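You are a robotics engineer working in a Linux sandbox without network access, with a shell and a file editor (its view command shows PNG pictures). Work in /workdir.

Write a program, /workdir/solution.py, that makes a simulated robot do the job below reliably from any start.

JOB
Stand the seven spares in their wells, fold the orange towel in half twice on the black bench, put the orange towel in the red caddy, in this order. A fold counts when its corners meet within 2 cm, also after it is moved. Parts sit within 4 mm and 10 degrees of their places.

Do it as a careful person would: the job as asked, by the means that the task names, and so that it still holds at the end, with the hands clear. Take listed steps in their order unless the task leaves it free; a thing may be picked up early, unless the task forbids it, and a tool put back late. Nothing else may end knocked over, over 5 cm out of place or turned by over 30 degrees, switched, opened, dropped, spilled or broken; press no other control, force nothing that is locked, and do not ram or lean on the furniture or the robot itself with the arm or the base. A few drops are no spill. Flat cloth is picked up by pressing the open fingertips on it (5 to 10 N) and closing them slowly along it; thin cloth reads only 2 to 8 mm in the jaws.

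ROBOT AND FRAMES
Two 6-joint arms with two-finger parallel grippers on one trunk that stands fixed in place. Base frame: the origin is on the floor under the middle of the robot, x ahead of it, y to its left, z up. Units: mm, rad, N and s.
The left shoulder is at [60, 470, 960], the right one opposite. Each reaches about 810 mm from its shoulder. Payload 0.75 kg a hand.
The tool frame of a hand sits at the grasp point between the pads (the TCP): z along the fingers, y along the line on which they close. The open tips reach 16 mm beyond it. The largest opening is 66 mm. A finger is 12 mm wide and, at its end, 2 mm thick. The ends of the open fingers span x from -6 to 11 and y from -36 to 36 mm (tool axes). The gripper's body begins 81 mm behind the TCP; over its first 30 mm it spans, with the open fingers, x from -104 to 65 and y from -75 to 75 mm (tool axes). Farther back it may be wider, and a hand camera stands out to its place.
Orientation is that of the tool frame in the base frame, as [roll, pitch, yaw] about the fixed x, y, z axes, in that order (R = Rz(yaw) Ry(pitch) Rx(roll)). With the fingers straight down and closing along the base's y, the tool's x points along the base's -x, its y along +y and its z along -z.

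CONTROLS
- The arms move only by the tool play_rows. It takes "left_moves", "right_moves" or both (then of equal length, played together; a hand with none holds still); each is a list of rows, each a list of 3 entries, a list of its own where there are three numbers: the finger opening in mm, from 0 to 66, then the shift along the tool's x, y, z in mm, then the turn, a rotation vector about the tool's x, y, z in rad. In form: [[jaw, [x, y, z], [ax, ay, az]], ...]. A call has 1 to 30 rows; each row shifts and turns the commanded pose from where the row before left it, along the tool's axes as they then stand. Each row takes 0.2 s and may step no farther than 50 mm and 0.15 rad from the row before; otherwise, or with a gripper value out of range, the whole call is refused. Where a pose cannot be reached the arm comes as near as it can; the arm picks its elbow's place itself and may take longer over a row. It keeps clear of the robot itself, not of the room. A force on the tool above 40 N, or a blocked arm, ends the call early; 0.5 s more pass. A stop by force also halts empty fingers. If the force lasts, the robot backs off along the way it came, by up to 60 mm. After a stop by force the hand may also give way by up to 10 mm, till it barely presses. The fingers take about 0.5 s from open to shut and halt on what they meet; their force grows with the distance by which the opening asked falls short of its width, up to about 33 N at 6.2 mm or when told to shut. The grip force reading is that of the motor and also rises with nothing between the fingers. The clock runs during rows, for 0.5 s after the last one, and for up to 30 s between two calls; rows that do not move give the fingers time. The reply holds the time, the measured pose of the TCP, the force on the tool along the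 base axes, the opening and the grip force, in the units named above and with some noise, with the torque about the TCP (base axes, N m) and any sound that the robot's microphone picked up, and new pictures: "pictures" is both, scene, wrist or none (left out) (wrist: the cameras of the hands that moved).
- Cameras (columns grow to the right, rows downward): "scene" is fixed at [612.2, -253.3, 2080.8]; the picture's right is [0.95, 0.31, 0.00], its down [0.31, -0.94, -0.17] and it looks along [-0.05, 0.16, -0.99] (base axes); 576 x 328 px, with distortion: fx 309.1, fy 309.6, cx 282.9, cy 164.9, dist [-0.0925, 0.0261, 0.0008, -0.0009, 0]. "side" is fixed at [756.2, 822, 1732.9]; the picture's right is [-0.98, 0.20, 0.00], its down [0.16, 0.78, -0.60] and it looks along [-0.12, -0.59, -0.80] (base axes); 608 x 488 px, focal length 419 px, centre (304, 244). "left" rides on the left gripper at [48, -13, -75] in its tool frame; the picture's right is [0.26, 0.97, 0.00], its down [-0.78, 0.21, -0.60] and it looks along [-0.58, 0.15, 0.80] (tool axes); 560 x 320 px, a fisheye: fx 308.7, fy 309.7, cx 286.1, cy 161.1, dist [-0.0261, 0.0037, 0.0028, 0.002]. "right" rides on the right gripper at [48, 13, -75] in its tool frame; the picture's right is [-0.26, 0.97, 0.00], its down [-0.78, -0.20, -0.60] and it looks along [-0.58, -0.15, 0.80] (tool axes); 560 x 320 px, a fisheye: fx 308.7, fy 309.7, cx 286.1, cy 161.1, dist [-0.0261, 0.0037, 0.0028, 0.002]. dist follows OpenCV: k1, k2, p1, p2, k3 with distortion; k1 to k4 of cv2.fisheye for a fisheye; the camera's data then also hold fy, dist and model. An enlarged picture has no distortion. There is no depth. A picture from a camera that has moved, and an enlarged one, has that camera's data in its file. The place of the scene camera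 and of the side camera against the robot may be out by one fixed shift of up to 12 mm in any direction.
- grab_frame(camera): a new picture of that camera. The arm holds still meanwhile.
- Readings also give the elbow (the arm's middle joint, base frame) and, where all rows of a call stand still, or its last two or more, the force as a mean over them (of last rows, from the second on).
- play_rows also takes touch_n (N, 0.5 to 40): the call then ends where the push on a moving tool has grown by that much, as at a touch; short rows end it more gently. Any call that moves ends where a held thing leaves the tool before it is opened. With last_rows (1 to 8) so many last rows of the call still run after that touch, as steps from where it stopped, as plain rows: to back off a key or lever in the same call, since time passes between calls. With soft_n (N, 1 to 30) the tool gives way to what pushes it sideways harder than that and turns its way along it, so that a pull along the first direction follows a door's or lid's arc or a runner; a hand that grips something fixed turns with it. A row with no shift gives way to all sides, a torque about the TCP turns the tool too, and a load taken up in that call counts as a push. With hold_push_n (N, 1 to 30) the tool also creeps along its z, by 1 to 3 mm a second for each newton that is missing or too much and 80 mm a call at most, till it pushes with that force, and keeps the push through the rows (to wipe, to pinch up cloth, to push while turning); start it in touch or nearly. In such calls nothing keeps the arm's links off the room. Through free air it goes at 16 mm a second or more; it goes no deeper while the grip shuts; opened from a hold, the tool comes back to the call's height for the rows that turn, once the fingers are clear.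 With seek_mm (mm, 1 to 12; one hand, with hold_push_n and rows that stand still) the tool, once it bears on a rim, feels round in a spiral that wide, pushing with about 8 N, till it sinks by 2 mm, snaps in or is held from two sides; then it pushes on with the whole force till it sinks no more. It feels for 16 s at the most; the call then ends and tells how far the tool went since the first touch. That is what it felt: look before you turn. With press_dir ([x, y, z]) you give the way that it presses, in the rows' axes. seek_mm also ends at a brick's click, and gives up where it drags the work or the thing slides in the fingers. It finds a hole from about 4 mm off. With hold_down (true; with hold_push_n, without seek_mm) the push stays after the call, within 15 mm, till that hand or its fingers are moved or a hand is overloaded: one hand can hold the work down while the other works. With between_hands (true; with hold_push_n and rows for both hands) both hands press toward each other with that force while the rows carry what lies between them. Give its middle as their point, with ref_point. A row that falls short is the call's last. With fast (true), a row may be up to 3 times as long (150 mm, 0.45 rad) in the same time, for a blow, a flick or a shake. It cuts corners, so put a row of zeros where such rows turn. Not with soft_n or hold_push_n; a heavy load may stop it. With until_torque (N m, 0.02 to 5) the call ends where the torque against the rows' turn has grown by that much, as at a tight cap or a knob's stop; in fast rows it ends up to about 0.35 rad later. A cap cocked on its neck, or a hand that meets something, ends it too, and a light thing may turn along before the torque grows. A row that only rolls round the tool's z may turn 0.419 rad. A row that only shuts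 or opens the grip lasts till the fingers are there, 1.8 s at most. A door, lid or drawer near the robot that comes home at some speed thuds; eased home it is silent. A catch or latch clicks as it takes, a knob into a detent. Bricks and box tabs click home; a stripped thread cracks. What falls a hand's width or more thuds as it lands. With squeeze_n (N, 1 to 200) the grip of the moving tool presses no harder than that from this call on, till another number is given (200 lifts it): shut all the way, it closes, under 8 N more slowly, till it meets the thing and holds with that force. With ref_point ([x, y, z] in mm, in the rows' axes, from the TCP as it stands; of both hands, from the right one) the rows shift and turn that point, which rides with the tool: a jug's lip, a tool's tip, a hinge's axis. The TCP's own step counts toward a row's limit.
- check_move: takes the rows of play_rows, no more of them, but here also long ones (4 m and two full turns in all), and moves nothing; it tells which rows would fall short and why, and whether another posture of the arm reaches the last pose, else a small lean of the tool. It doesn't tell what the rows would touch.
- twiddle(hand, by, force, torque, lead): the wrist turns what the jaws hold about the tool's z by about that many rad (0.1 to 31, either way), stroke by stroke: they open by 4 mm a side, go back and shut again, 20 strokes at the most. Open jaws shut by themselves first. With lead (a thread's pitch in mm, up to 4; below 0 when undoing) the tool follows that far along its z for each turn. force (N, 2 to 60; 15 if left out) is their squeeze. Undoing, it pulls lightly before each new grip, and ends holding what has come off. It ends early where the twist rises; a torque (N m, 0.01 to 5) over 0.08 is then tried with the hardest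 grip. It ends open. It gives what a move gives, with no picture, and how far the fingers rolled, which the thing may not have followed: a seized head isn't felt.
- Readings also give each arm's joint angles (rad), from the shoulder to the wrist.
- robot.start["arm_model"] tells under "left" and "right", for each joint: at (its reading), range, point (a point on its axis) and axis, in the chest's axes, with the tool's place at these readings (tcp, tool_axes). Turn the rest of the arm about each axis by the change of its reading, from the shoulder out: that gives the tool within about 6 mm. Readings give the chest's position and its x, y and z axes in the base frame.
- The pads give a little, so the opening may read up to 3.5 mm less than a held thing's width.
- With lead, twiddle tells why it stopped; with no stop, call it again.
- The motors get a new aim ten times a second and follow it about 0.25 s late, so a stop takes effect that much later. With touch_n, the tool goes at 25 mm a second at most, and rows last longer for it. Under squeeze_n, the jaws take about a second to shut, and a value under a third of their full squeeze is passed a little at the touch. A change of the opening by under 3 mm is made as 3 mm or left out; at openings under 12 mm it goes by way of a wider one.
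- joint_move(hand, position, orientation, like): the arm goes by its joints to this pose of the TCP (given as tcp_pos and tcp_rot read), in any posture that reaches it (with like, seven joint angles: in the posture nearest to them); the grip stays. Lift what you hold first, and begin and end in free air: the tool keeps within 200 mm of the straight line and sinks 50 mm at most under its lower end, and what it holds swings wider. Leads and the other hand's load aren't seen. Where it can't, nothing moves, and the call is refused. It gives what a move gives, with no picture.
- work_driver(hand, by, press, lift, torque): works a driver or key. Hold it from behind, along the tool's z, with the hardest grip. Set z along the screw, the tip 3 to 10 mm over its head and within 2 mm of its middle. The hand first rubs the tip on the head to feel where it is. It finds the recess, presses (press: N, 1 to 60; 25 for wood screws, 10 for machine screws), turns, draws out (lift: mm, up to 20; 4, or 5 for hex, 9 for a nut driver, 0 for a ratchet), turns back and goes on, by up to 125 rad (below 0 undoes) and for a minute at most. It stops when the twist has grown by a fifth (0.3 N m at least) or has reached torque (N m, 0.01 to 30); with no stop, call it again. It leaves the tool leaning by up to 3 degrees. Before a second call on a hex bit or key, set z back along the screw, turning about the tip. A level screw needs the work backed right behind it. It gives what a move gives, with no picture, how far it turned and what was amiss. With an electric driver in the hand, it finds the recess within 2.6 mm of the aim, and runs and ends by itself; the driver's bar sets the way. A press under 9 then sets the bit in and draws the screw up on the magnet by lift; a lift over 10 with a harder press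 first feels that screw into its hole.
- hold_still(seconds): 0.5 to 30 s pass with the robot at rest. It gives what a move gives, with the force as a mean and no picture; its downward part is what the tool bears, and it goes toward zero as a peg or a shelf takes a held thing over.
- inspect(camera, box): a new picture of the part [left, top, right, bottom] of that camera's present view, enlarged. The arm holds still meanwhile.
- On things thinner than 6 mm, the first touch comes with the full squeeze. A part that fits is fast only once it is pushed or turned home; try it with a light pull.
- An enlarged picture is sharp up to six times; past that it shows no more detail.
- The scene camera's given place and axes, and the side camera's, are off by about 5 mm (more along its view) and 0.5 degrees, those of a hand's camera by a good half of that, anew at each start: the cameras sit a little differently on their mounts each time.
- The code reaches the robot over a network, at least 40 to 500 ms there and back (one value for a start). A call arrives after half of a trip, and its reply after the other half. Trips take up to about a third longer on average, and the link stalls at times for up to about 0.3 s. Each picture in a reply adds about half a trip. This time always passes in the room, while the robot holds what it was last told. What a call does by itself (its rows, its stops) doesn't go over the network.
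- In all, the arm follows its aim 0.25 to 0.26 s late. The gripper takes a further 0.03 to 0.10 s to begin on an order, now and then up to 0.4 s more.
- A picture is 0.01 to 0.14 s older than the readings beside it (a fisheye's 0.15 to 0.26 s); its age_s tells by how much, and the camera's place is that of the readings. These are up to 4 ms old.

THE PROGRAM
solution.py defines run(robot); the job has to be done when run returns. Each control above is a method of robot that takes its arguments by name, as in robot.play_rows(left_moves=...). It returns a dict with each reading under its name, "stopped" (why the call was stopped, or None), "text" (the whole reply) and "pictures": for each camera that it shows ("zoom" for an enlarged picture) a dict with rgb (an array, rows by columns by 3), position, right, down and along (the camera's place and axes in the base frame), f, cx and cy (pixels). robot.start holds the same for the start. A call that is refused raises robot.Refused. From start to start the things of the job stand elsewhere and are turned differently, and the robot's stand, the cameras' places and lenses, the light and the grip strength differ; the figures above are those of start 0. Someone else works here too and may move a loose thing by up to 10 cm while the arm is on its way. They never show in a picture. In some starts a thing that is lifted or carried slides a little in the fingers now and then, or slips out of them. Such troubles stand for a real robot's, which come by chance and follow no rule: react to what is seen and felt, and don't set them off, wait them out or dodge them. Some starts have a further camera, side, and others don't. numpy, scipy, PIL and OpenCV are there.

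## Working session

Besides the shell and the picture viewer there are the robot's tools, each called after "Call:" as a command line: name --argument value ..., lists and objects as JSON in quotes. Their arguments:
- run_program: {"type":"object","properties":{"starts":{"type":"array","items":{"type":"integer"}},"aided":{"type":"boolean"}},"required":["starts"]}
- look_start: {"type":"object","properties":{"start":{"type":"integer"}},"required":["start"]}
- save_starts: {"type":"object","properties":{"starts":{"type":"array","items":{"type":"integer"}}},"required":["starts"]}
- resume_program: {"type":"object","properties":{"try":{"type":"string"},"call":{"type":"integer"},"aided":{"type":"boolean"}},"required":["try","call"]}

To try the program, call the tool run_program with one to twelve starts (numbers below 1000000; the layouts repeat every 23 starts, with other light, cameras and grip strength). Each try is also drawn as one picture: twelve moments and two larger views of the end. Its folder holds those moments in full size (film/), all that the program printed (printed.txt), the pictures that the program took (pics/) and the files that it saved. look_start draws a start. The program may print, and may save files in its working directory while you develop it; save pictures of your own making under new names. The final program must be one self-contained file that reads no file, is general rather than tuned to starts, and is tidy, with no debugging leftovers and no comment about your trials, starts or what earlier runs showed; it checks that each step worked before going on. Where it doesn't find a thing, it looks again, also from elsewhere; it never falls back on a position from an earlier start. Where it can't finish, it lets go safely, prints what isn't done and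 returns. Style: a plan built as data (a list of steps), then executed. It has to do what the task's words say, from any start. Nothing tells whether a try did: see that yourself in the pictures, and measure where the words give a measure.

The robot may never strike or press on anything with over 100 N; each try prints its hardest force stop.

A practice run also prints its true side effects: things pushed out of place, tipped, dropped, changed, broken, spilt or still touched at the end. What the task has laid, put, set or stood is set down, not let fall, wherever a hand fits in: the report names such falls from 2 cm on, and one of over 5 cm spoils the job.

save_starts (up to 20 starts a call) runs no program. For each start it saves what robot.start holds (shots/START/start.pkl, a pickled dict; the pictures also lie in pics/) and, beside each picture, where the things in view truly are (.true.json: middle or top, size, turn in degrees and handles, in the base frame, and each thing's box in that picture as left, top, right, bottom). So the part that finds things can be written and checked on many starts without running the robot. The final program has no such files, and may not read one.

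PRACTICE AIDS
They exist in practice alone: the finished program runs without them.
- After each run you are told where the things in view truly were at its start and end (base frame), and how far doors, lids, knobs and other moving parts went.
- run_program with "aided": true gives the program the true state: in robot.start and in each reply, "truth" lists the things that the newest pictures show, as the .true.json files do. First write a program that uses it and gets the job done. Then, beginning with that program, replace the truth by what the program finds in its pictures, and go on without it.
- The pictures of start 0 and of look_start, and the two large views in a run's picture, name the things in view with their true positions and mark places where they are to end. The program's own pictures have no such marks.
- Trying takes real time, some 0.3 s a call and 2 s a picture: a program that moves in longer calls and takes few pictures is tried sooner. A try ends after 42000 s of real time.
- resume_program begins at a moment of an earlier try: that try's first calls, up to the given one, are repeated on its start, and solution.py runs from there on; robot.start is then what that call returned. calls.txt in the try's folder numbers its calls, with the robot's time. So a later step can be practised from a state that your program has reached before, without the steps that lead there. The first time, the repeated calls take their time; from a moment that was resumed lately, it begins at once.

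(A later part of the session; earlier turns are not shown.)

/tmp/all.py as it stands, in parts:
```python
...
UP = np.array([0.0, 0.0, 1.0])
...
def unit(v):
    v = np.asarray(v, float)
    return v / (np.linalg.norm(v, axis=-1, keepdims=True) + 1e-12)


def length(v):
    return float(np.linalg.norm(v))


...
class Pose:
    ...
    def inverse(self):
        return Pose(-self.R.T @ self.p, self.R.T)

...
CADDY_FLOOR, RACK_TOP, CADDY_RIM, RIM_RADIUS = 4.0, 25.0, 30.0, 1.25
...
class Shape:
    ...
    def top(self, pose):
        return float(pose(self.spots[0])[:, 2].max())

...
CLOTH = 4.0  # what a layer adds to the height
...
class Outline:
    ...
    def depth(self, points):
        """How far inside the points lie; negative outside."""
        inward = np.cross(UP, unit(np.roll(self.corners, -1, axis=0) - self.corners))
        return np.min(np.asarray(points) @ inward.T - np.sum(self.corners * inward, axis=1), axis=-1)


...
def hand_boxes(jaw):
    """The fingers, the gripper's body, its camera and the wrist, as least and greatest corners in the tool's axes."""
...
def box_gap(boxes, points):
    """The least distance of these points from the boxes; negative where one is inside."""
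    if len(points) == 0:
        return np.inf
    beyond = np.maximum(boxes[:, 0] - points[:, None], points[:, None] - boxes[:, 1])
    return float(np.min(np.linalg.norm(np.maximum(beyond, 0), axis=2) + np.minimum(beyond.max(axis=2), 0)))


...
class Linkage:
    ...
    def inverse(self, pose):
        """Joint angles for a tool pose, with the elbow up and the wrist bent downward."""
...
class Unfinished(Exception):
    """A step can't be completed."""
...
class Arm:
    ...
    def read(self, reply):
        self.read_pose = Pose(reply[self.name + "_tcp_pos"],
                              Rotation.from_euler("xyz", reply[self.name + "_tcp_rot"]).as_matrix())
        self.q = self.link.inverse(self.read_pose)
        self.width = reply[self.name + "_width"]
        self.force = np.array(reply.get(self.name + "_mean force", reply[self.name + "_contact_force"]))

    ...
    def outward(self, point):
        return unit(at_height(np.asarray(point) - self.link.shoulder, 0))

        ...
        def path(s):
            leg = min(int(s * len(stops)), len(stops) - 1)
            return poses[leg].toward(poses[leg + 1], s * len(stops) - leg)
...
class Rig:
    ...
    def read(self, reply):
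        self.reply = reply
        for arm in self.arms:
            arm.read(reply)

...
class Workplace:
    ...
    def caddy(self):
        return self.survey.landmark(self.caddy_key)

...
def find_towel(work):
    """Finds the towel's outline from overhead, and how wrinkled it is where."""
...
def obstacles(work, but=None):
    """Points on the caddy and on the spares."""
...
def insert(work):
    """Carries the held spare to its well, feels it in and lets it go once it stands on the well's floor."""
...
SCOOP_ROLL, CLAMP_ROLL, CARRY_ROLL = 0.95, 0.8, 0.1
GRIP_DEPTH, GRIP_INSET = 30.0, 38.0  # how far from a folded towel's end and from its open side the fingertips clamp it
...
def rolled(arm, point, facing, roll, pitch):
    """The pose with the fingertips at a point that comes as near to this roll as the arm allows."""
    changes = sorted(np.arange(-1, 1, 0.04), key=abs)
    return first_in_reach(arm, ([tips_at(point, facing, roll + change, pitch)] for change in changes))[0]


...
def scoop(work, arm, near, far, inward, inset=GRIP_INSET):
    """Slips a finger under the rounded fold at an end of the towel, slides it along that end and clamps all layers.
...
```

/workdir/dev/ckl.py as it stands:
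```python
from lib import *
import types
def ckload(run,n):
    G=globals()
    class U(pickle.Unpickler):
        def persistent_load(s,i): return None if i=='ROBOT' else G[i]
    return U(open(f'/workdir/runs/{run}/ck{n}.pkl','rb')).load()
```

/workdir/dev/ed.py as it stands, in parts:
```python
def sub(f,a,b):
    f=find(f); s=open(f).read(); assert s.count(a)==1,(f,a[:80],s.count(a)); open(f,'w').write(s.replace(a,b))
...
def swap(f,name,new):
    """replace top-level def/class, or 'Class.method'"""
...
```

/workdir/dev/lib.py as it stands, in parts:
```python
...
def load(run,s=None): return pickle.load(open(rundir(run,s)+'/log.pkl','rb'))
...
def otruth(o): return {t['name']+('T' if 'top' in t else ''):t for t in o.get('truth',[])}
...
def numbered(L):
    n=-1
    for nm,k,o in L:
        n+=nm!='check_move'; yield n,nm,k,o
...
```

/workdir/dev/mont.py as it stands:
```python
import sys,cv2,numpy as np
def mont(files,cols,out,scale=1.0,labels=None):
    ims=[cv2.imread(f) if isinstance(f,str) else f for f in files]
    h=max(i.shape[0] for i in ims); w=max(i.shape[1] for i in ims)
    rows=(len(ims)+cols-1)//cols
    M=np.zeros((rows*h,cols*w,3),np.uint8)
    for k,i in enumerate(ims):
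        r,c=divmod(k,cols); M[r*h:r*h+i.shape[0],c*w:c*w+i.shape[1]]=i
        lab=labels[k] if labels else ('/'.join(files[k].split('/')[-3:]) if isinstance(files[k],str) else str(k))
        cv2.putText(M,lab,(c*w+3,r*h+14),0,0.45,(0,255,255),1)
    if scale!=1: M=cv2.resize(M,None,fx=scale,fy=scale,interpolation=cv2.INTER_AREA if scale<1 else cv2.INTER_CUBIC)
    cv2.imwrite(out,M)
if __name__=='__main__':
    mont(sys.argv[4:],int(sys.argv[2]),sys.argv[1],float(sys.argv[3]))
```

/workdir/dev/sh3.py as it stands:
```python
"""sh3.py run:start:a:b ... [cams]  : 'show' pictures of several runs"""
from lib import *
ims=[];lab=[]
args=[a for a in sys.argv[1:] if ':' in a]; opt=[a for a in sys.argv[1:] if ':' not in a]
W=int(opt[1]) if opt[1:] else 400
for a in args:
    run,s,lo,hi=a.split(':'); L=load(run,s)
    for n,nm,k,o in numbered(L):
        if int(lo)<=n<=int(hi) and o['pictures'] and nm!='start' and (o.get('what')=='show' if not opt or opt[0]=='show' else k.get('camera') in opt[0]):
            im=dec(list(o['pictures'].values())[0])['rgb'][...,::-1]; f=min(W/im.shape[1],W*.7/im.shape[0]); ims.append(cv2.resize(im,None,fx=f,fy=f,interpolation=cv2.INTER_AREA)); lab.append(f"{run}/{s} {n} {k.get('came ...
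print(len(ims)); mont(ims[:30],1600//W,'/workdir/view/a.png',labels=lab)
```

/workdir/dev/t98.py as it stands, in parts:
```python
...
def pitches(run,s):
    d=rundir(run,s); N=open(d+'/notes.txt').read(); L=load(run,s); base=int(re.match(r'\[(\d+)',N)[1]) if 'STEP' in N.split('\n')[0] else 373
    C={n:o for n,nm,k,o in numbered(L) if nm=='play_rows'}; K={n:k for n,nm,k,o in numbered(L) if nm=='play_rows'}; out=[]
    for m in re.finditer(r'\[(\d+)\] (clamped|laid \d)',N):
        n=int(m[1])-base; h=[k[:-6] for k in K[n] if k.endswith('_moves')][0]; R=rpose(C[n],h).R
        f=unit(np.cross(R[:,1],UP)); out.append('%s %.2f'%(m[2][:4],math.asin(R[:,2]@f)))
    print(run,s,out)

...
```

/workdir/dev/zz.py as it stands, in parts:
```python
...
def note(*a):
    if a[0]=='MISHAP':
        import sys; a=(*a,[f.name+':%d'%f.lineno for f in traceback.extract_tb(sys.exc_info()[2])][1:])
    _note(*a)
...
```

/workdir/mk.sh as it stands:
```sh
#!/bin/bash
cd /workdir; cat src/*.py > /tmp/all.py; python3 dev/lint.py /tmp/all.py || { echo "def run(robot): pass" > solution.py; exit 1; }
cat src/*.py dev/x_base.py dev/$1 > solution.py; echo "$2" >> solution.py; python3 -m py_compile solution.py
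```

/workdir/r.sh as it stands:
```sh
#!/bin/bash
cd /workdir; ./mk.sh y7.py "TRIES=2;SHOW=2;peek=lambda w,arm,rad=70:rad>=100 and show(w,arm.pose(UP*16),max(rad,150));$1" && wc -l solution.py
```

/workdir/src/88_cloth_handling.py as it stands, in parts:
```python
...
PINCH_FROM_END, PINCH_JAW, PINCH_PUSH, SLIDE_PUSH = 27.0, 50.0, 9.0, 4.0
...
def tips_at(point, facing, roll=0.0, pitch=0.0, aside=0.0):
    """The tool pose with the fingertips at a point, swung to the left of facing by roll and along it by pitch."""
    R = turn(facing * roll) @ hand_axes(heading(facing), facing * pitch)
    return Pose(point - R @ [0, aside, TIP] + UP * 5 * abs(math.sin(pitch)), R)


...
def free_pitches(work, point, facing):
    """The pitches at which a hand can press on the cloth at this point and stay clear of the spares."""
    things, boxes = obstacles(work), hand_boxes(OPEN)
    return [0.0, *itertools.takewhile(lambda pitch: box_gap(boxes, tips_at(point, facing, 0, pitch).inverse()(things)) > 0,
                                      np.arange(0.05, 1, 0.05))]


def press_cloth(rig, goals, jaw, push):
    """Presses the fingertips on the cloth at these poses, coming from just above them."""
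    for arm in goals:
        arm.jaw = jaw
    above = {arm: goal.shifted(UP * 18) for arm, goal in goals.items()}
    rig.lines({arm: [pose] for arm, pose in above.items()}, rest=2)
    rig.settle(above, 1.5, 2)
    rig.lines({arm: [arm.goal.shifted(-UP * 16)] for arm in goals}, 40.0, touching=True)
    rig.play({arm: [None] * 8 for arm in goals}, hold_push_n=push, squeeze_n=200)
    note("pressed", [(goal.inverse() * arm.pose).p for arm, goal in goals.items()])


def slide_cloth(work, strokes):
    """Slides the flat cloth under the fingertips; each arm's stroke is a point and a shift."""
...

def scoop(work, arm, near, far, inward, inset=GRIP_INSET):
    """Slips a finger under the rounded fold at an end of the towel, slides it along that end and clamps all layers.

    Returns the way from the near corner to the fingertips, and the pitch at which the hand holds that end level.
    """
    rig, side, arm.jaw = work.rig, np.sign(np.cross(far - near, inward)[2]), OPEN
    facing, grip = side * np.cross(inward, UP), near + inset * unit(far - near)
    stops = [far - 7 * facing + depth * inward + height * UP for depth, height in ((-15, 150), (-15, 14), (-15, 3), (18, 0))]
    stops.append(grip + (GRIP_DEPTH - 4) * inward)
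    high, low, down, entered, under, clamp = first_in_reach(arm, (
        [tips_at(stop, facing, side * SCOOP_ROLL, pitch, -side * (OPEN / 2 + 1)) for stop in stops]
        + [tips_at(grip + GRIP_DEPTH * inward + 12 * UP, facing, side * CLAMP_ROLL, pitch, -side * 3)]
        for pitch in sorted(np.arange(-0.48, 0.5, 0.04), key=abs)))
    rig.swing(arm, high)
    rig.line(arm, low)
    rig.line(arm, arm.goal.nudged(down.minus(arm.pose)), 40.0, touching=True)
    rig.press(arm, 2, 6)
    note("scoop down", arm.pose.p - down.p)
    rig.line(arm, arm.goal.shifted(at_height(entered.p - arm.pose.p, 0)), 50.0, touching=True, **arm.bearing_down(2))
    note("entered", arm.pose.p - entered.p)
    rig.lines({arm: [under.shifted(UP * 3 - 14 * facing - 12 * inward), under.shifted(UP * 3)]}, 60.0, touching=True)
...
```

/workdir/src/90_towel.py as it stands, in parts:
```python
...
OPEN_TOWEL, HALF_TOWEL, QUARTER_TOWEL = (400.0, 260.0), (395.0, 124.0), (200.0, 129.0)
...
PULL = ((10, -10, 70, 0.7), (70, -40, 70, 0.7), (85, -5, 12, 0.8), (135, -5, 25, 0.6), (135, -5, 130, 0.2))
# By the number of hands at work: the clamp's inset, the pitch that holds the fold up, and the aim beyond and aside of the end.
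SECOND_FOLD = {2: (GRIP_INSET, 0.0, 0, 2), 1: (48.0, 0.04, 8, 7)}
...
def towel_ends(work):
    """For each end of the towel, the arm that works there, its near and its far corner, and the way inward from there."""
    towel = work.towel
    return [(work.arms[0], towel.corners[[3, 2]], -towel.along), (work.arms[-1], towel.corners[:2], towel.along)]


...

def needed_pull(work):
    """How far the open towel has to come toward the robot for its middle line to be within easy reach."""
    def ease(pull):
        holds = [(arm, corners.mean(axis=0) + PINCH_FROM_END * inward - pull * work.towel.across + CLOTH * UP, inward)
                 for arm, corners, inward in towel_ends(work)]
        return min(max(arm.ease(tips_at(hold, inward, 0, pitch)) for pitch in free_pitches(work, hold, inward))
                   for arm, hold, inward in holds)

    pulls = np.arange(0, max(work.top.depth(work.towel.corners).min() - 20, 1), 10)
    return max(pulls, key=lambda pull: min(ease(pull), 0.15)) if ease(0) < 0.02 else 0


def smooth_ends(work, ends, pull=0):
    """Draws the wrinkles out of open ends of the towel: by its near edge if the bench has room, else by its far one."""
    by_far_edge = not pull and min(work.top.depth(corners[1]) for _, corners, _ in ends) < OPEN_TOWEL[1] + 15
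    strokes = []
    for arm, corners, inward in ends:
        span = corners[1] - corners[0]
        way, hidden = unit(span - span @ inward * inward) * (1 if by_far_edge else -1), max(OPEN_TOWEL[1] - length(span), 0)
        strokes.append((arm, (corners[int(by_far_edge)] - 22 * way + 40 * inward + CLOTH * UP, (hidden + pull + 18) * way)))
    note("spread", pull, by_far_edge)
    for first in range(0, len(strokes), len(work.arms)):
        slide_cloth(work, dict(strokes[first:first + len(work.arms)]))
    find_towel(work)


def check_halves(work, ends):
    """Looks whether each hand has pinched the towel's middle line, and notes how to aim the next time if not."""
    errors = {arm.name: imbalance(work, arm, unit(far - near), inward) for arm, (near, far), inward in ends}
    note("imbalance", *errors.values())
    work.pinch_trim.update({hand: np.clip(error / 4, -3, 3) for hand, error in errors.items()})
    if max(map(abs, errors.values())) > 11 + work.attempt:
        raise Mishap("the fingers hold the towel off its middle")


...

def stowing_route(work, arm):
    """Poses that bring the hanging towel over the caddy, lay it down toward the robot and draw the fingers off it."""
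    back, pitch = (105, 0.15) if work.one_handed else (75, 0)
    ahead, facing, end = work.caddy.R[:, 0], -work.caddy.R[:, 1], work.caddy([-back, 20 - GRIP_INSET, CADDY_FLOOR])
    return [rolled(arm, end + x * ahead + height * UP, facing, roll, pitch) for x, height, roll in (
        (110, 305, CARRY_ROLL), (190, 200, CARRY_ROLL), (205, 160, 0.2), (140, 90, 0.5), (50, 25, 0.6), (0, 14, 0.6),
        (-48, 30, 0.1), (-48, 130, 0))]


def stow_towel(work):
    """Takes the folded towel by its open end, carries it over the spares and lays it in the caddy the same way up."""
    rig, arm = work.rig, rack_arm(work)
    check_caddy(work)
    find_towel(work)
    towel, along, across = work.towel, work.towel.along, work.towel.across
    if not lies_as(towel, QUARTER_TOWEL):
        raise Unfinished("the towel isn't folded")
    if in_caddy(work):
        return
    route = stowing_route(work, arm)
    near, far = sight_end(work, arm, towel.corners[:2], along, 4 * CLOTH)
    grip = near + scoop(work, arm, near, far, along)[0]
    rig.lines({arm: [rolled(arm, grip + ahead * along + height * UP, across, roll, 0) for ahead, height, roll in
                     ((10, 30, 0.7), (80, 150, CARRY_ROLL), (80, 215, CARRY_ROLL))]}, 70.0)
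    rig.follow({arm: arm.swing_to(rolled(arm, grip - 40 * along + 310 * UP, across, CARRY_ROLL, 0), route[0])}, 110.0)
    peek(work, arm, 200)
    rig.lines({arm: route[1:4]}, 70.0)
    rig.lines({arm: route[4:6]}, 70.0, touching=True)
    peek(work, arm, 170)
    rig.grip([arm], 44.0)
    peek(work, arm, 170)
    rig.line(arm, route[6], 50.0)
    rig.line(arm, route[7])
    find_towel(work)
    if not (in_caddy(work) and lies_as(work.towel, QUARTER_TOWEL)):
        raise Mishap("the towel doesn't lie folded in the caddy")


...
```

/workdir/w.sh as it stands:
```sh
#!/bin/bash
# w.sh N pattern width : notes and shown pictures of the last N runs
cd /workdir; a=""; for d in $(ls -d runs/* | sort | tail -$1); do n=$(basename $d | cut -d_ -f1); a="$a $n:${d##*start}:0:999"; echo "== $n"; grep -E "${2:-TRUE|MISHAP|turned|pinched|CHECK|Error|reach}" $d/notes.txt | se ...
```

```bash
cd /workdir && cat dev/ed.py; python3 - <<'E'
import re
p='src/90_towel.py'; s=open(p).read()
a=s.index('def needed_pull(work):'); b=s.index('def check_halves(work, ends):')
s=s[:a]+'''def needed_pull(work):
    """How far the open towel has to come toward the robot for its middle line to be within easy reach."""
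    def ease(pull):
        return min(pressing_ease(work, arm, corners.mean(axis=0) + PINCH_FROM_END * inward - pull * work.towel.across, inward)
                   for arm, corners, inward in towel_ends(work))

    pulls = np.arange(0, max(work.top.depth(work.towel.corners).min() - 20, 1), 10)
    return max(pulls, key=lambda pull: min(ease(pull), 0.15)) if ease(0) < 0.02 else 0


def smooth_ends(work, ends, pull=0):
    """Draws the wrinkles out of the open towel: by its near edge or, where the bench has little room, by its far one."""
    def strokes_at(edge):
        for arm, corners, inward in ends:
            span = corners[edge] - corners[1 - edge]
            way, hidden = unit(span - span @ inward * inward), max(OPEN_TOWEL[1] - length(span), 0)
            point = corners[edge] - 22 * way + 40 * inward + CLOTH * UP
            travel = hidden + pull + 18
            yield arm, (point, (travel + min(work.top.depth(point + travel * way) - 10, 0)) * way)

    cramped = not pull and min(work.top.depth(corners[1]) for _, corners, _ in ends) < OPEN_TOWEL[1] + 15
    in_reach = all(pressing_ease(work, arm, point + shift, arm.outward(point)) > 0 for arm, (point, shift) in strokes_at(1))
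    strokes = list(strokes_at(int(cramped and in_reach)))
    note("spread", pull, cramped, in_reach)
    for first in range(0, len(strokes), len(work.arms)):
        slide_cloth(work, dict(strokes[first:first + len(work.arms)]))
    find_towel(work)


'''+s[b:]
open(p,'w').write(s)
p='src/88_cloth_handling.py'; s=open(p).read()
s=s.replace('''def press_cloth(rig, goals, jaw, push):''','''def pressing_ease(work, arm, point, facing):
    """With how much ease the arm presses on the cloth at this point, at the best of its free pitches."""
    return max(arm.ease(tips_at(point, facing, 0, pitch)) for pitch in free_pitches(work, point, facing))


def press_cloth(rig, goals, jaw, push):''')
open(p,'w').write(s)
E
sed -n '612,624p' runs/129_start322/calls.txt; cat runs/129_start322/notes.txt | tail -8 | cut -c1-200; cat runs/130_start319/notes.txt | tail -8 | cut -c1-200
```

```text
def sub(f,a,b):
    f=find(f); s=open(f).read(); assert s.count(a)==1,(f,a[:80],s.count(a)); open(f,'w').write(s.replace(a,b))
def find(f):
    import glob
    return f if '/' in f else glob.glob('/workdir/src/'+f+'*')[0]
def swap(f,name,new):
    """replace top-level def/class, or 'Class.method'"""
    import ast
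    f=find(f); s=open(f).read(); body=ast.parse(s).body
    for part in name.split('.'):
        node=[n for n in body if getattr(n,'name',None)==part][0]; body=node.body
    L=s.split('\n'); a=min([node.lineno]+[d.lineno for d in node.decorator_list])-1; b=node.end_lineno
    if not new:
        while b<len(L)-1 and not L[b].strip(): b+=1
    open(f,'w').write('\n'.join(L[:a]+(new.rstrip('\n').lstrip('\n').split('\n') if new else [])+L[b:]))
612 1052.2 s play_rows
613 1052.5 s inspect
614 1057.8 s play_rows
615 1058.1 s grab_frame
616 1063.0 s play_rows
617 1063.2 s inspect
618 1071.8 s play_rows
619 1072.1 s grab_frame
620 1072.6 s inspect
621 1074.3 s play_rows
622 1075.5 s play_rows
623 1075.7 s grab_frame
624 1076.3 s inspect
[43] towel [ 390.  -200.1  628.8 -192.5  606.2  206.7  374.6  194.6] 397.40 [239. 232.] 548.00
[43] TRUE ((409 -197 1) (621 -186 3) (600 210 1) (384 199 1)) 0.90 gaps (212 216 397 397 450 452)
[43] end scene [385.5 195.1 600.7 206.5] [11.   0.5 -5.5 -0.2]
[43] end scene [ 405.8 -199.6  619.5 -192.8] [15.8  0.4 -9.3 -0.3]
[43] spread 0 True
[43] reach right 6 -0.19
[43] MISHAP fold the towel in half along its length the towel is out of the right arm's reach (fold_along:2599 smooth_towel:2572 smooth_ends:2513 slide_cloth:2358 first_in_reach:2278)
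[43] UNFINISHED it went wrong 2 times
[26] TRUE ((391 403 2) (400 412 2) (396 411 21) (399 403 16)) 0.26 gaps (13 9 4 8 9 9)
[26] reach left 48 -0.74
[26] MISHAP put the towel in the caddy the towel is out of the left arm's reach (stow_towel:2706 stowing_route:2691 rolled:2285 first_in_reach:2278)
[30] towel [395.  400.5 491.  484.4 356.4 629.7 256.3 542.7] 198.35 [127.3 132.5] 612.00
[30] TRUE ((391 403 2) (400 412 2) (396 411 21) (399 403 16)) 0.26 gaps (13 9 4 8 9 9)
[30] reach left 48 -0.74
[30] MISHAP put the towel in the caddy the towel is out of the left arm's reach (stow_towel:2706 stowing_route:2691 rolled:2285 first_in_reach:2278)
[30] UNFINISHED it went wrong 2 times
```

```bash
cd /workdir && ./r.sh "RESUME=('129_start322',37,11);TRIES=4;show=lambda *a:0"
```

```text
2970 solution.py
```

Call:
resume_program --try "129_start322" --call 618 --aided true

```text
start 322: the program ran to its end; ended at 1327 s after 118 calls; force stops 0; side effects: none; picture: runs/143_start322/film.png
truly, at the start (base frame, mm): grease pot middle [616.0, 389.0, 769.0], turned 169.0 degrees; small descaler bottle middle [665.0, 169.0, 787.0], turned -12.0 degrees; yellow thermostat carton middle [484.0, 342.0, 780.0], turned 51.0 degrees; drain valve middle [375.0, 391.0, 773.0], turned 23.0 degrees; anode rod middle [540.0, 325.0, 793.0], turned -77.0 degrees; sealant stick middle [389.0, 493.0, 781.0], turned 89.0 degrees; blue lamp carton middle [492.0, 274.0, 772.0], turned 52.0 degrees; orange towel middle [505.0, 7.0, 749.0], its own corners [[385.0, -198.0, 748.0], [638.0, -187.0, 750.0], [619.0, 211.0, 748.0], [375.0, 200.0, 748.0]], 97% lying open; black bench top [664.0, -25.0, 745.0], turned -92.0 degrees; red caddy top [513.0, -415.0,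 749.0], turned -92.0 degrees; red caddy middle [515.0, -379.0, 760.0], turned -92.0 degrees
truly, at the end (base frame, mm): grease pot middle [659.0, -273.0, 773.0], turned 125.0 degrees; small descaler bottle middle [604.0, -272.0, 791.0], turned -80.0 degrees; yellow thermostat carton middle [558.0, -270.0, 784.0], turned -92.0 degrees; drain valve middle [510.0, -267.0, 777.0], turned -86.0 degrees; anode rod middle [466.0, -267.0, 797.0], turned -137.0 degrees; sealant stick middle [422.0, -263.0, 785.0], turned -20.0 degrees; blue lamp carton middle [378.0, -263.0, 776.0], turned -1.0 degrees; orange towel middle [513.0, -416.0, 761.0], its own corners [[416.0, -370.0, 757.0], [415.0, -369.0, 752.0], [418.0, -364.0, 768.0], [402.0, -371.0, 764.0]], 26% lying open; black bench top [664.0, -25.0, 745.0], turned -92.0 degrees; red caddy top [513.0, -415.0, 749.0], turned -92.0 degrees
```

```bash
cd /workdir/dev && cat lib.py | head -40; cat > t101.py <<'E'
from ckl import *
for run,n in (('130_start319',23),('131_start274',331),('119_start1056',348)):
    w=ckload(run,n); arm=w.arms[0]; print(run,arm.name,w.caddy.inverse()(arm.link.shoulder).round())
    things=obstacles(w)
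    for back in (105,):
      for y in (-18,0):
        for pitch in np.arange(0.12,.7,.08):
            ahead,facing,end=w.caddy.R[:,0],-w.caddy.R[:,1],w.caddy([-back,y,CADDY_FLOOR]); out=[]
            for x,h,roll in ((110, 305, CARRY_ROLL), (190, 200, CARRY_ROLL), (205, 160, 0.2), (140, 90, 0.5), (50, 25, 0.6), (0, 14, 0.6),(-48, 30, 0.1), (-48, 130, 0)):
                ok=[c for c in sorted(np.arange(-1,1,.04),key=abs) if arm.ease(tips_at(end+x*ahead+h*UP,facing,roll+c,pitch))>0.0]
                out.append('%5.2f/%3d'%(roll+ok[0],box_gap(hand_boxes(20),tips_at(end+x*ahead+h*UP,facing,roll+ok[0],pitch).inverse()(things))) if ok else '    -    ')
            print(y,'%.2f'%pitch,*out)
E
python3 t101.py
```

```text
import glob,pickle,json,sys,os
sys.path.insert(0,'/workdir/dev')
for _f in sorted(glob.glob('/workdir/src/*.py')): exec(compile(open(_f).read(),_f,'exec'))
from mont import mont
np.set_printoptions(precision=2,suppress=True,linewidth=170)
def dec(p):
    p=dict(p)
    if p['rgb'].ndim<3: p['rgb']=cv2.imdecode(p['rgb'],1)[...,::-1]
    return p
def rundir(run,s=None): return glob.glob(f'/workdir/runs/{int(run):03d}_'+('*' if s is None else f'start{s}'))[0]
def load(run,s=None): return pickle.load(open(rundir(run,s)+'/log.pkl','rb'))
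def wr(n,rgb): cv2.imwrite('/workdir/view/'+n,np.ascontiguousarray(rgb[...,::-1]) if rgb.ndim==3 else rgb)
def rpose(d,h): return Pose(d[h+'_tcp_pos'],Rotation.from_euler('xyz',d[h+'_tcp_rot']).as_matrix())
def truths(L):
    T={}
    for n,k,o in L[:6]:
        for t in o.get('truth',[]): T.setdefault(t['name']+('T' if 'top' in t else ''),t)
    return T
def tcaddy(T):
    c=T['red caddyT']; return Pose(c['top'],about_z(np.radians(c['yaw']+90)))*Pose([0,36,-4])
def draw(v,P,col=(0,255,0),im=None,sc=1):
    if im is None: im=cv2.resize(v.rgb[...,::-1],None,fx=sc,fy=sc,interpolation=cv2.INTER_CUBIC)
    for p in v.pixels(P):
        q=np.round((p+.5)*sc-.5).astype(int)
        if 0<=q[0]<im.shape[1] and 0<=q[1]<im.shape[0]: im[q[1]:q[1]+1+(sc<2),q[0]:q[0]+1+(sc<2)]=col
    return im
def note(*a): print(*a)
TN={'grease pot':'grease pot','descaler bottle':'small descaler bottle','thermostat carton':'yellow thermostat carton','drain valve':'drain valve','anode rod':'anode rod','sealant stick':'sealant stick','lamp carton':'blue lamp carton'}
def tspare(T,n):
    t=T[TN[n]]; return Pose(t['centre'][:2]+[t['foot_top_z'][0]],about_z(np.radians(t['yaw']+90)))
def lview(o):
    v=View(dec(list(o['pictures'].values())[0])); v.pose=Pose(*o['vpose']); v.source=(o['arm'] or 'scene',None,None)
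    if o['arm']: v.hidden=finger_shade(v,Pose(*o['tool']).inverse()*v.pose,o['width'],2.5)
    return v
def shot(s):
    T={}
    for c in('scene','side','left','right'):
        f=f'/workdir/shots/{s}/pics/000_{c}.true.json'
        if os.path.exists(f):
            for t in json.load(open(f))['things']: T.setdefault(t['name']+('T' if 'top' in t else ''),t)
130_start319 left [-246.  652.  213.]
-18 0.12     -         -         -         -         -         -         -         -    
-18 0.20     -         -         -         -         -         -         -         -    
-18 0.28     -         -         -         -         -         -         -         -    
-18 0.36     -         -         -         -         -         -         -         -    
-18 0.44     -         -         -         -         -         -      0.10/  5  0.00/103
-18 0.52     -      0.98/ 92  1.00/ 59  0.54/ 21  0.60/  1  0.60/  6  0.10/  5  0.00/ 94
-18 0.60  0.90/182  0.78/102  0.76/ 74  0.50/ 14  0.60/ -7  0.60/  0  0.10/  5  0.00/ 86
-18 0.68  0.70/192  0.62/109  0.60/ 80  0.50/  5  0.60/-10  0.60/ -6  0.10/  5  0.00/ 77
0 0.12     -         -         -         -         -         -         -         -    
0 0.20     -         -         -         -         -         -         -         -    
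0 0.28     -         -         -         -         -         -         -         -    
0 0.36     -         -         -         -         -      0.52/  9  0.10/  5  0.00/103
0 0.44  1.06/178  0.94/ 93  0.88/ 73  0.50/ 17  0.60/ -5  0.60/  2  0.10/  5  0.00/100
0 0.52  0.86/191  0.74/106  0.72/ 84  0.50/  8  0.60/-12  0.60/ -5  0.10/  5  0.00/ 92
0 0.60  0.70/199  0.58/114  0.56/ 88  0.50/  0  0.60/-16  0.60/-10  0.10/  5  0.00/ 84
0 0.68  0.50/208  0.42/121  0.40/ 86  0.50/  0  0.60/-16  0.60/-13  0.10/  0  0.00/ 76
131_start274 right [-441.  469.  212.]
-18 0.12  0.82/228  0.90/115  0.92/ 86  0.50/ 65  0.60/ 30  0.60/ 15  0.10/  5  0.00/103
-18 0.20  0.74/231  0.82/118  0.84/ 88  0.50/ 56  0.60/ 26  0.60/ 16  0.10/  5  0.00/103
-18 0.28  0.66/232  0.74/121  0.76/ 91  0.50/ 47  0.60/ 23  0.60/ 15  0.10/  5  0.00/103
-18 0.36  0.58/233  0.66/124  0.68/ 94  0.50/ 38  0.60/ 19  0.60/ 14  0.10/  5  0.00/103
-18 0.44  0.50/232  0.58/126  0.60/ 97  0.50/ 30  0.60/ 11  0.60/ 10  0.10/  5  0.00/103
-18 0.52  0.42/232  0.54/124  0.56/ 96  0.50/ 22  0.44/  6  0.64/  4  0.10/  5  0.00/ 94
-18 0.60  0.34/228  0.46/125  0.48/ 94  0.50/ 14  0.40/  0  0.32/  3  0.10/  5  0.00/ 86
-18 0.68  0.26/224  0.42/123  0.44/ 88  0.50/  5  0.40/ -8  0.32/ -3  0.10/  5  0.00/ 77
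0 0.12  0.74/230  0.82/117  0.80/ 88  0.50/ 53  0.60/ 25  0.60/ 15  0.10/  5  0.00/103
0 0.20  0.66/231  0.74/121  0.72/ 92  0.50/ 44  0.60/ 18  0.60/ 16  0.10/  5  0.00/103
0 0.28  0.58/232  0.66/125  0.64/ 96  0.50/ 35  0.60/ 10  0.60/ 15  0.10/  5  0.00/103
0 0.36  0.50/232  0.58/128  0.60/ 96  0.50/ 26  0.60/  3  0.60/  8  0.10/  5  0.00/103
0 0.44  0.42/233  0.50/131  0.52/100  0.50/ 17  0.60/ -5  0.60/  2  0.10/  5  0.00/100
0 0.52  0.34/234  0.46/129  0.48/ 98  0.50/  8  0.44/ -8  0.32/ -4  0.10/  5  0.00/ 92
0 0.60  0.26/230  0.42/127  0.40/ 94  0.50/  0  0.40/-10  0.28/-11  0.10/  5  0.00/ 84
0 0.68  0.18/226  0.34/128  0.36/ 88  0.50/  0  0.40/-16  0.32/-13  0.10/  0  0.00/ 76
119_start1056 right [-442.  468.  215.]
-18 0.12  0.82/228  0.90/115  0.92/ 86  0.50/ 65  0.60/ 30  0.60/ 15  0.10/  5  0.00/103
-18 0.20  0.74/231  0.82/118  0.84/ 88  0.50/ 56  0.60/ 26  0.60/ 16  0.10/  5  0.00/103
-18 0.28  0.66/232  0.74/121  0.72/ 94  0.50/ 47  0.60/ 23  0.60/ 15  0.10/  5  0.00/103
-18 0.36  0.58/233  0.66/124  0.68/ 94  0.50/ 38  0.60/ 19  0.60/ 14  0.10/  5  0.00/103
-18 0.44  0.50/232  0.58/126  0.60/ 97  0.50/ 30  0.60/ 11  0.60/ 10  0.10/  5  0.00/103
-18 0.52  0.42/232  0.54/124  0.56/ 96  0.50/ 22  0.44/  6  0.36/ 11  0.10/  5  0.00/ 94
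-18 0.60  0.34/228  0.46/125  0.48/ 94  0.50/ 14  0.40/  0  0.28/  3  0.10/  5  0.00/ 86
-18 0.68  0.26/224  0.42/123  0.44/ 88  0.50/  5  0.40/ -8  0.32/ -3  0.10/  5  0.00/ 77
0 0.12  0.74/230  0.78/122  0.80/ 88  0.50/ 53  0.60/ 25  0.60/ 15  0.10/  5  0.00/103
0 0.20  0.62/231  0.70/126  0.72/ 92  0.50/ 44  0.60/ 18  0.60/ 16  0.10/  5  0.00/103
0 0.28  0.54/232  0.62/129  0.64/ 96  0.50/ 35  0.60/ 10  0.60/ 15  0.10/  5  0.00/103
0 0.36  0.50/232  0.58/128  0.56/100  0.50/ 26  0.60/  3  0.60/  8  0.10/  5  0.00/103
0 0.44  0.42/233  0.50/131  0.52/100  0.50/ 17  0.56/ -4  0.60/  2  0.10/  5  0.00/100
0 0.52  0.34/234  0.46/129  0.48/ 98  0.50/  8  0.40/ -7  0.32/ -4  0.10/  5  0.00/ 92
0 0.60  0.26/230  0.38/130  0.40/ 94  0.50/  0  0.40/-10  0.28/-11  0.10/  5  0.00/ 84
0 0.68  0.18/226  0.34/128  0.36/ 88  0.50/  0  0.40/-16  0.32/-13  0.10/  0  0.00/ 76
```

```bash
cd /workdir && python3 - <<'E'
import sys; sys.path.insert(0,'dev')
from ed import *
swap('90','stowing_route','''
def stowing_route(work, arm):
    """Poses that bring the hanging towel over the caddy, lay it down toward the robot and draw the fingers off it.

    Also returns how much more the hand has to pitch when it lays the towel down, in order to reach that far.
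    """
    back, pitch = (105, 0.15) if work.one_handed else (75, 0)
    ahead, facing, end = work.caddy.R[:, 0], -work.caddy.R[:, 1], work.caddy([-back, 20 - GRIP_INSET, CADDY_FLOOR])

    def least_pitched(x, height, roll):
        for more in np.arange(0, 0.5, 0.02):
            with contextlib.suppress(Mishap):
                return rolled(arm, end + x * ahead + height * UP, facing, roll, pitch + more)
        raise Unfinished("the caddy is out of reach")

    route = list(itertools.starmap(least_pitched, LAY_IN_CADDY))
    return route, math.asin(route[5].R[:, 2] @ facing) - pitch
''')
sub('90','''# By the number of hands at work''','''# The stops of the hand that stows the towel: its way along the caddy, its height, and its roll.
LAY_IN_CADDY = ((110, 305, CARRY_ROLL), (190, 200, CARRY_ROLL), (205, 160, 0.2), (140, 90, 0.5), (50, 25, 0.6), (0, 14, 0.6),
                (-48, 30, 0.1), (-48, 130, 0))
# By the number of hands at work''')
sub('90','''    route = stowing_route(work, arm)
''','''    route, pitch = stowing_route(work, arm)
''')
sub('90','''scoop(work, arm, near, far, along)[0]''','''scoop(work, arm, near, far, along, GRIP_INSET, pitch)[0]''')
sub('90','''across, roll, 0) for ahead''','''across, roll, pitch) for ahead''')
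sub('90','''across, CARRY_ROLL, 0), route[0])''','''across, CARRY_ROLL, pitch), route[0])''')
sub('88','''inward, inset=GRIP_INSET):''','''inward, inset, wanted_pitch=0.0):''')
sub('88','''for pitch in sorted(np.arange(-0.48, 0.5, 0.04), key=abs)))''','''for pitch in sorted(np.arange(-0.48, 0.5, 0.04), key=lambda pitch: abs(pitch - wanted_pitch))))''')
E
./r.sh "RESUME=('130_start319',23,14);TRIES=2"
```

```text
2982 solution.py
```

Call:
resume_program --try "130_start319" --call 606 --aided true

```text
start 319: the program ran to its end; ended at 1138 s after 28 calls; force stops 0; side effects: none; picture: runs/144_start319/film.png
truly, at the start (base frame, mm): grease pot middle [174.0, 768.0, 771.0], turned 134.0 degrees; small descaler bottle middle [496.0, 524.0, 768.0], turned -125.0 degrees; yellow thermostat carton middle [438.0, 799.0, 782.0], turned 130.0 degrees; drain valve middle [264.0, 616.0, 762.0], turned -61.0 degrees; anode rod middle [121.0, 651.0, 795.0], turned -59.0 degrees; sealant stick middle [-4.0, 658.0, 783.0], turned -68.0 degrees; blue lamp carton middle [363.0, 843.0, 774.0], turned 133.0 degrees; orange towel middle [403.0, 452.0, 751.0], its own corners [[461.0, 223.0, 750.0], [633.0, 408.0, 752.0], [341.0, 678.0, 750.0], [175.0, 499.0, 750.0]], 97% lying open; black bench top [533.0, 503.0, 747.0], turned -47.0 degrees; red caddy top [704.0, 121.0, 751.0], turned -47.0 degrees; red caddy middle [680.0, 147.0, 762.0], turned -47.0 degrees
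truly, at the end (base frame, mm): grease pot middle [706.0, 323.0, 775.0], turned 11.0 degrees; small descaler bottle middle [664.0, 287.0, 793.0], turned 63.0 degrees; yellow thermostat carton middle [629.0, 254.0, 786.0], turned 132.0 degrees; drain valve middle [594.0, 224.0, 779.0], turned -154.0 degrees; anode rod middle [560.0, 195.0, 799.0], turned -136.0 degrees; sealant stick middle [529.0, 166.0, 787.0], turned -162.0 degrees; blue lamp carton middle [495.0, 137.0, 778.0], turned 134.0 degrees; orange towel middle [686.0, 115.0, 763.0], its own corners [[576.0, 93.0, 756.0], [584.0, 85.0, 754.0], [587.0, 81.0, 772.0], [580.0, 78.0, 767.0]], 26% lying open; black bench top [533.0, 503.0, 747.0], turned -47.0 degrees; red caddy top [699.0, 121.0, 751.0], turned -48.0 degrees
   ~~~~~~~^~~~~~~~~~
TypeError: unsupported operand type(s) for -: 'float' and 'NoneType'
```

```bash
cd /workdir && ./w.sh 1 "." 330
```

```text
== 144
[23] STEP put the towel in the caddy
[26] towel [395.2 400.1 490.9 484.3 356.4 629.7 256.1 542.6] 198.55 [127.4 132.7] 600.00
[26] TRUE ((391 403 2) (400 412 2) (396 411 21) (399 403 16)) 0.26 gaps (13 9 4 8 9 9)
[26] reach left 48 -0.74
[26] reach left 48 -0.69
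[26] reach left 48 -0.65
[26] reach left 48 -0.61
[26] reach left 48 -0.57
[26] reach left 48 -0.53
[26] reach left 48 -0.49
[26] reach left 48 -0.45
[26] reach left 48 -0.41
[26] reach left 48 -0.38
[26] reach left 48 -0.34
[26] reach left 48 -0.30
[26] reach left 48 -0.26
[26] reach left 48 -0.22
[26] reach left 48 -0.18
[26] reach left 48 -0.15
[26] reach left 48 -0.11
[26] reach left 48 -0.07
[26] reach left 48 -0.04
[26] reach left 48 -0.63
[26] reach left 48 -0.59
[26] reach left 48 -0.55
[26] reach left 48 -0.51
[26] reach left 48 -0.47
[26] reach left 48 -0.43
[26] reach left 48 -0.39
[26] reach left 48 -0.35
[26] reach left 48 -0.31
[26] reach left 48 -0.28
[26] reach left 48 -0.24
[26] reach left 48 -0.20
[26] reach left 48 -0.17
[26] reach left 48 -0.13
[26] reach left 48 -0.10
[26] reach left 48 -0.06
[26] reach left 48 -0.03
[26] reach left 48 -0.58
[26] reach left 48 -0.54
[26] reach left 48 -0.50
[26] reach left 48 -0.46
[26] reach left 48 -0.42
[26] reach left 48 -0.38
[26] reach left 48 -0.34
[26] reach left 48 -0.31
[26] reach left 48 -0.27
[26] reach left 48 -0.23
[26] reach left 48 -0.20
[26] reach left 48 -0.16
[26] reach left 46 -0.14
[26] reach left 44 -0.12
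[26] reach left 42 -0.11
[26] reach left 48 -0.09
[26] reach left 48 -0.05
[26] reach left 46 -0.02
[26] reach left 34 -0.46
[26] reach left 34 -0.42
[26] reach left 34 -0.38
[26] reach left 34 -0.34
[26] reach left 34 -0.30
[26] reach left 34 -0.26
[26] reach left 28 -0.22
[26] reach left 24 -0.20
[26] reach left 20 -0.18
[26] reach left 16 -0.16
[26] reach left 14 -0.15
[26] reach left 10 -0.14
[26] reach left 8 -0.13
[26] reach left 20 -0.09
[26] reach left 18 -0.06
[26] reach left 18 -0.04
[26] reach left 10 -0.41
[26] reach left 10 -0.37
[26] reach left 10 -0.33
[26] reach left 10 -0.29
[26] reach left 8 -0.25
[26] reach left 2 -0.22
[26] reach left 3 -0.20
[26] reach left 7 -0.19
[26] reach left 11 -0.18
[26] reach left 15 -0.17
[26] reach left 2 -0.17
[26] reach left 0 -0.13
[26] reach left 1 -0.09
[26] reach left 3 -0.07
[26] reach left 3 -0.04
[26] reach left 2 -0.40
[26] reach left 2 -0.36
[26] reach left 2 -0.31
[26] reach left 2 -0.27
[26] reach left 0 -0.23
[26] reach left 7 -0.20
[26] reach left 13 -0.19
[26] reach left 17 -0.18
[26] reach left 23 -0.17
[26] reach left 5 -0.17
[26] reach left 7 -0.13
[26] reach left 7 -0.10
[26] reach left 9 -0.07
[26] reach left 9 -0.04
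[26] reach left 20 -0.39
[26] reach left 20 -0.35
[26] reach left 20 -0.31
[26] reach left 20 -0.27
[26] reach left 20 -0.22
[26] reach left 18 -0.18
[26] reach left 8 -0.16
[26] reach left 2 -0.15
[26] reach left 3 -0.15
[26] reach left 12 -0.11
[26] reach left 10 -0.07
[26] reach left 10 -0.04
[26] reach left 44 -0.46
[26] reach left 44 -0.42
[26] reach left 44 -0.37
[26] reach left 44 -0.33
[26] reach left 44 -0.29
[26] reach left 44 -0.24
[26] reach left 44 -0.20
[26] reach left 44 -0.16
[26] reach left 44 -0.12
[26] reach left 38 -0.08
[26] reach left 38 -0.04
[28] end left [396.5 396.5 499.7 491.3] [ 1.4 -3.7 8.8 7. ]
[32] scoop down [ 0.4 -0.7 -2.3]
[33] entered [ 5. -10.4 0.5]
[34] scoop in [ 2.3 -7.6 0.5]
[35] dragged 3
[36] clamped [-2.2 -0.1 -4.4] 9.10
[49] towel [798.6 148.6 698.6 228.7 579.6 71.9 677.4 -2.7] 195.39 [128.1 123. ] 188.00
[49] TRUE ((576 93 8) (584 85 6) (587 81 24) (580 78 19)) 0.26 gaps (11 8 5 16 16 8)
[49] CHECKPOINT 49 132s
[49] STEP square the towel's corners in the caddy
[51] towel [798.3 148.4 698.9 229. 579.6 71.9 677.5 -2.7] 195.34 [128. 123.1] 188.00
[51] TRUE ((576 93 8) (584 85 6) (587 81 24) (580 78 19)) 0.26 gaps (11 8 5 16 16 8)
[51] Traceback (most recent call last):
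 File "solution.py", line 2965, in run
 try: carry_out(w,step)
 ~~~~~~~~~^^^^^^^^
 File "solution.py", line 2795, in carry_out
 return step.action(work, *step.arguments)
 ~~~~~~~~~~~^^^^^^^^^^^^^^^^^^^^^^^
 File "solution.py", line 2686, in square_corners
 arm, excess, pushes = rack_arm(work), stagger(work), 0
 ~~~~~~~^^^^^^
 File "solution.py", line 2673, in stagger
 note("stagger", stripe - work.hem - border, lower - border)
 ~~~~~~~^~~~~~~~~~
TypeError: unsupported operand type(s) for -: 'float' and 'NoneType'
6
```

View /workdir/view/a.png

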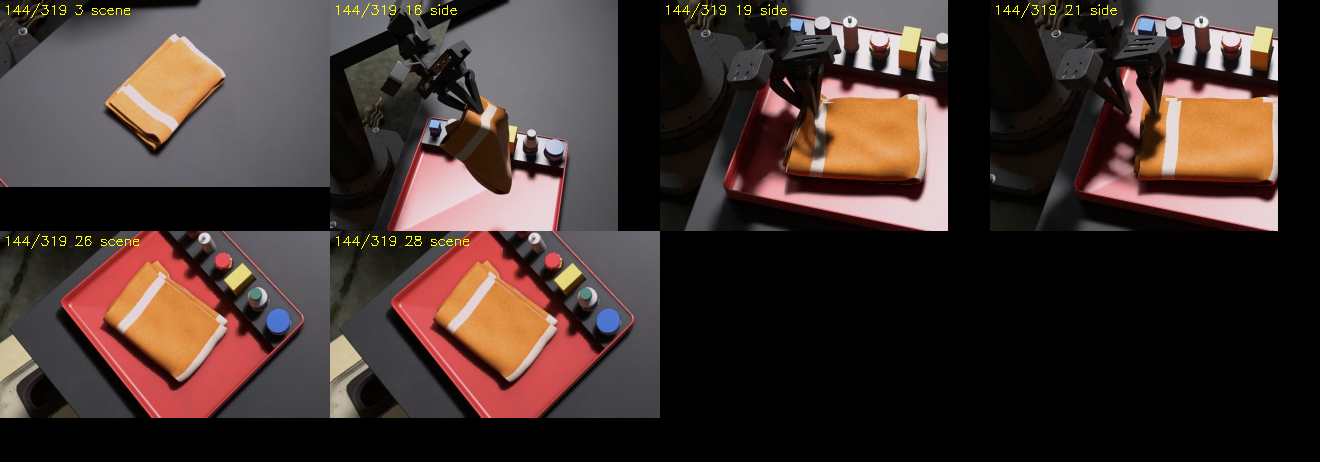

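```bash
cd /workdir/dev && cat > t102.py <<'E'
from lib import *
L=load(sys.argv[1]); last=None
for n,nm,k,o in numbered(L):
    t=otruth(o).get('red caddyT')
    if t and (t['top'],t['yaw'])!=last: last=(t['top'],t['yaw']); print(n,nm,last)
E
python3 t102.py 144
```

```text
0 start ([699.0, 121.0, 751.0], -48.0)
```

```bash
cd /workdir && grep -n "STAND" src/*.py | head; sed -n '/^def obstacles/,/^def rise/p' src/8*.py | head -90; ls shots | tr '\n' ' '; ls -d runs/*_start{296,319,1079,21,320}
```

```text
src/80_scene.py:9:        self.stand = Outline.rectangle(Pose(), 2 * (self.arms[0].link.shoulder + STAND)[:2] + [0, 110])
src/84_hops.py:5:STAND = np.array([130.0, 145.0, -122.0])  # the front, side and top of the robot's stand, from a shoulder
src/84_hops.py:21:    stand = np.max((corners - arm.link.shoulder) * [1, np.sign(arm.link.shoulder[1]), 1] - STAND, axis=1)
def obstacles(work, but=None):
    """Points on the caddy and on the spares."""
    rack = [(x, y, RACK_TOP) for x in np.arange(-165, 166, 7.5) for y in np.arange(RACK_EDGE, CADDY_HALF[1], 7.5)]
    corners = np.column_stack([CORNER_SIGNS * CADDY_HALF, np.full(4, CADDY_RIM)])
    rim = [line_edge(corners[i - 1], corners[i], 6)[0] for i in range(4)]
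    things = [pose(SPARES[name].spots[0]) for name, pose in work.spares.items() if name != but]
    return np.concatenate([work.caddy(np.concatenate([rack, *rim]))] + things)


def clearance(work, arm, tool, boxes, points):
    """How far a hand at this pose stays from the points, the bench, the towel's wrinkles and the robot's stand."""
    corners = tool(box_corners(boxes))
    stand = np.max((corners - arm.link.shoulder) * [1, np.sign(arm.link.shoulder[1]), 1] - STAND, axis=1)
    near = np.all((points > corners.min(axis=0) - 25) & (points < corners.max(axis=0) + 25), axis=1)
    height = corners[:, 2].min() - work.bench
    if height < 30 and work.towel.depth(corners[corners[:, 2] < work.bench + height + 5]).max() > -10:
        height = max(height - 10, min(height - 5, -2))
    return min(box_gap(boxes, tool.inverse()(points[near])), stand.min(), height + 3)


def width_in(shape, grasp):
    """How wide the spare is where the fingers pass it."""
    if not shape.round:
        return 2 * float(np.abs(grasp.R[:2, 1]) @ shape.half)
    return 2 * max(max(band[2:4]) for band in shape.bands if band[1] > grasp.p[2] - 17)


def jaw_for(shape, grasp):
    return min(OPEN, width_in(shape, grasp) + 2 * FINGER_GAP)


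def awkwardness(work, arm, tool, boxes, points):
    """The cost of working at this pose; infinite where the arm can't take it or the hand doesn't fit."""
    if abs(tool.R[2, 1]) > 0.3 or tool.R[2, 2] > -0.1 or arm.ease(tool) < LEAST_EASE:
        return np.inf
    ease, spin = arm.ease(tool, arm.raised(tool, 90)), arm.polar(tool)[5]
    room = clearance(work, arm, tool, boxes, points) if ease >= LEAST_EASE and abs(spin) < 2.4 else 0
    lean = math.acos(min(-tool.R[2, 2], 1)) + 2 * abs(tool.R[2, 1])
    strain = 10 * max(0.12 - ease, 0) + (5 - 300 * ease) * (ease < 0)
    return np.inf if room < 1 else strain + 0.2 * spin ** 2 + 8 / min(room, 20) + lean * (1.5 * lean + 0.5)


def twins(shape, pose, any_turn=False):
    """The poses, turned about its own axis, in which a spare looks the same."""
    count = 24 if shape.round or any_turn else 4 if shape.half[0] == shape.half[1] else 2
    return [pose * Pose(R=about_z(2 * math.pi * i / count)) for i in range(count)]


def grasps(shape, pose):
    """Ways to hold a spare that rests at this pose, as poses of the tool in the spare's axes, each with a cost."""
    upright = pose.R[2, 2] > 0.8
    pitches = [*range(0, 81, 10), 45, 55] if upright else range(-170, 181, 10)
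    sides = [0] if shape.round else [side * 90 + skew for side in range(len(set(shape.half))) for skew in (0, -20, 20)]
    holds = [(shape.grip_height if upright else shape.height * (0.6 + 0.25 * pose.R[2, 2]), 0, 0.0)]
    holds += [(shape.height - 8, 0, 2.0), (shape.height - 8, 9, 4.0), (shape.height - 7, 12, 8.0)] if upright else [
        (holds[0][0], 8, 0.5), (holds[0][0], 12, 2.5), (shape.grip_height, 8, 0.5)]
    for (height, short, cost), pitch, side in itertools.product(holds, np.radians(pitches), np.radians(sides)):
        grasp = Pose(UP * height, hand_axes(side, level(side) * pitch)) * Pose(-UP * short)
        yield grasp, cost + 10 * abs(wrap(side, math.pi / 2))


def squared(shape, grasp):
    """The grasp once the shutting fingers have turned a carton square to them."""
    return Pose(R=about_z(0 if shape.round else -wrap(heading(grasp.R[:, 1]), math.pi / 2))) * grasp


def plan_hop(work, name, goals, arms):
    """The easiest way for one of these arms to take a spare to one of these poses, or None."""
    shape, points, best = SPARES[name], obstacles(work, name), None
    starts = twins(shape, work.spares[name])
    for arm, (grasp, cost) in itertools.product(arms, grasps(shape, work.spares[name])):
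        boxes, ends = hand_boxes(jaw_for(shape, grasp)), []
        for poses, hold in ((starts, grasp), (goals, squared(shape, grasp))):
            if cost < (best.cost if best else np.inf):
                costs = [awkwardness(work, arm, pose * hold, boxes, points) for pose in poses]
                cost += min(costs)
                ends.append(poses[int(np.argmin(costs))])
        if cost < (best.cost if best else np.inf):
            best = Hop(cost, arm, name, grasp, *ends)
    return best


def free_spot(work, name, arms, radius):
    """A flat place to put a spare down, clear of the others and about this far from each of these arms."""
    places = places_in_reach(work, 8.0)
    on_towel = work.towel.depth(places)
    radii = np.array([arm.radius(places) for arm in arms])
    cost = np.max(np.abs(radii - radius) / 70 + 10 * ramp(radii, 620, 680), axis=0)
    cost += np.interp(work.top.depth(places), (25, 45, 80), (40, 4, 0)) + 6 * ramp(np.abs(on_towel), 42, 26)
    cost += 8 * ramp(Outline.rectangle(work.caddy, 2 * CADDY_HALF).depth(places), -90, -30)
0 1 10 100 1000 1001 1002 1003 1004 1005 1006 1007 1008 1009 101 1010 1011 1012 1013 1014 1015 1016 1017 1018 1019 102 1020 1021 1022 1023 1024 1025 1026 1027 1028 1029 103 1030 1031 1032 1033 1034 1035 1036 1037 1038 1039 104 1040 1041 1042 1043 1044 1045 1046 1047 1048 1049 105 1050 1051 1052 1053 1054 1055 1056 1057 1058 1059 106 1060 1061 1062 1063 1064 1065 1066 1067 1068 1069 107 1070 1071 1072 1073 1074 1075 1076 1077 1078 1079 108 1080 1081 1082 1083 1084 1085 1086 1087 1088 1089 109 1090 1091 1092 1093 1094 1095 1096 1097 1098 1099 11 110 1102 111 112 1125 113 114 1148 115 116 117 1171 118 119 12 13 136 14 15 159 16 17 18 182 19 2 20 21 22 23 24 25 251 257 259 26 267 27 271 272 274 275 277 28 29 296 3 30 31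 32 33 34 35 36 37 38 39 4 44 5 6 67 7 8 9 90 runs/008_start21
runs/009_start21
runs/094_start296
runs/095_start296
runs/098_start1079
runs/098_start296
runs/113_start1079
runs/125_start319
runs/125_start320
runs/128_start319
runs/130_start319
runs/144_start319
```

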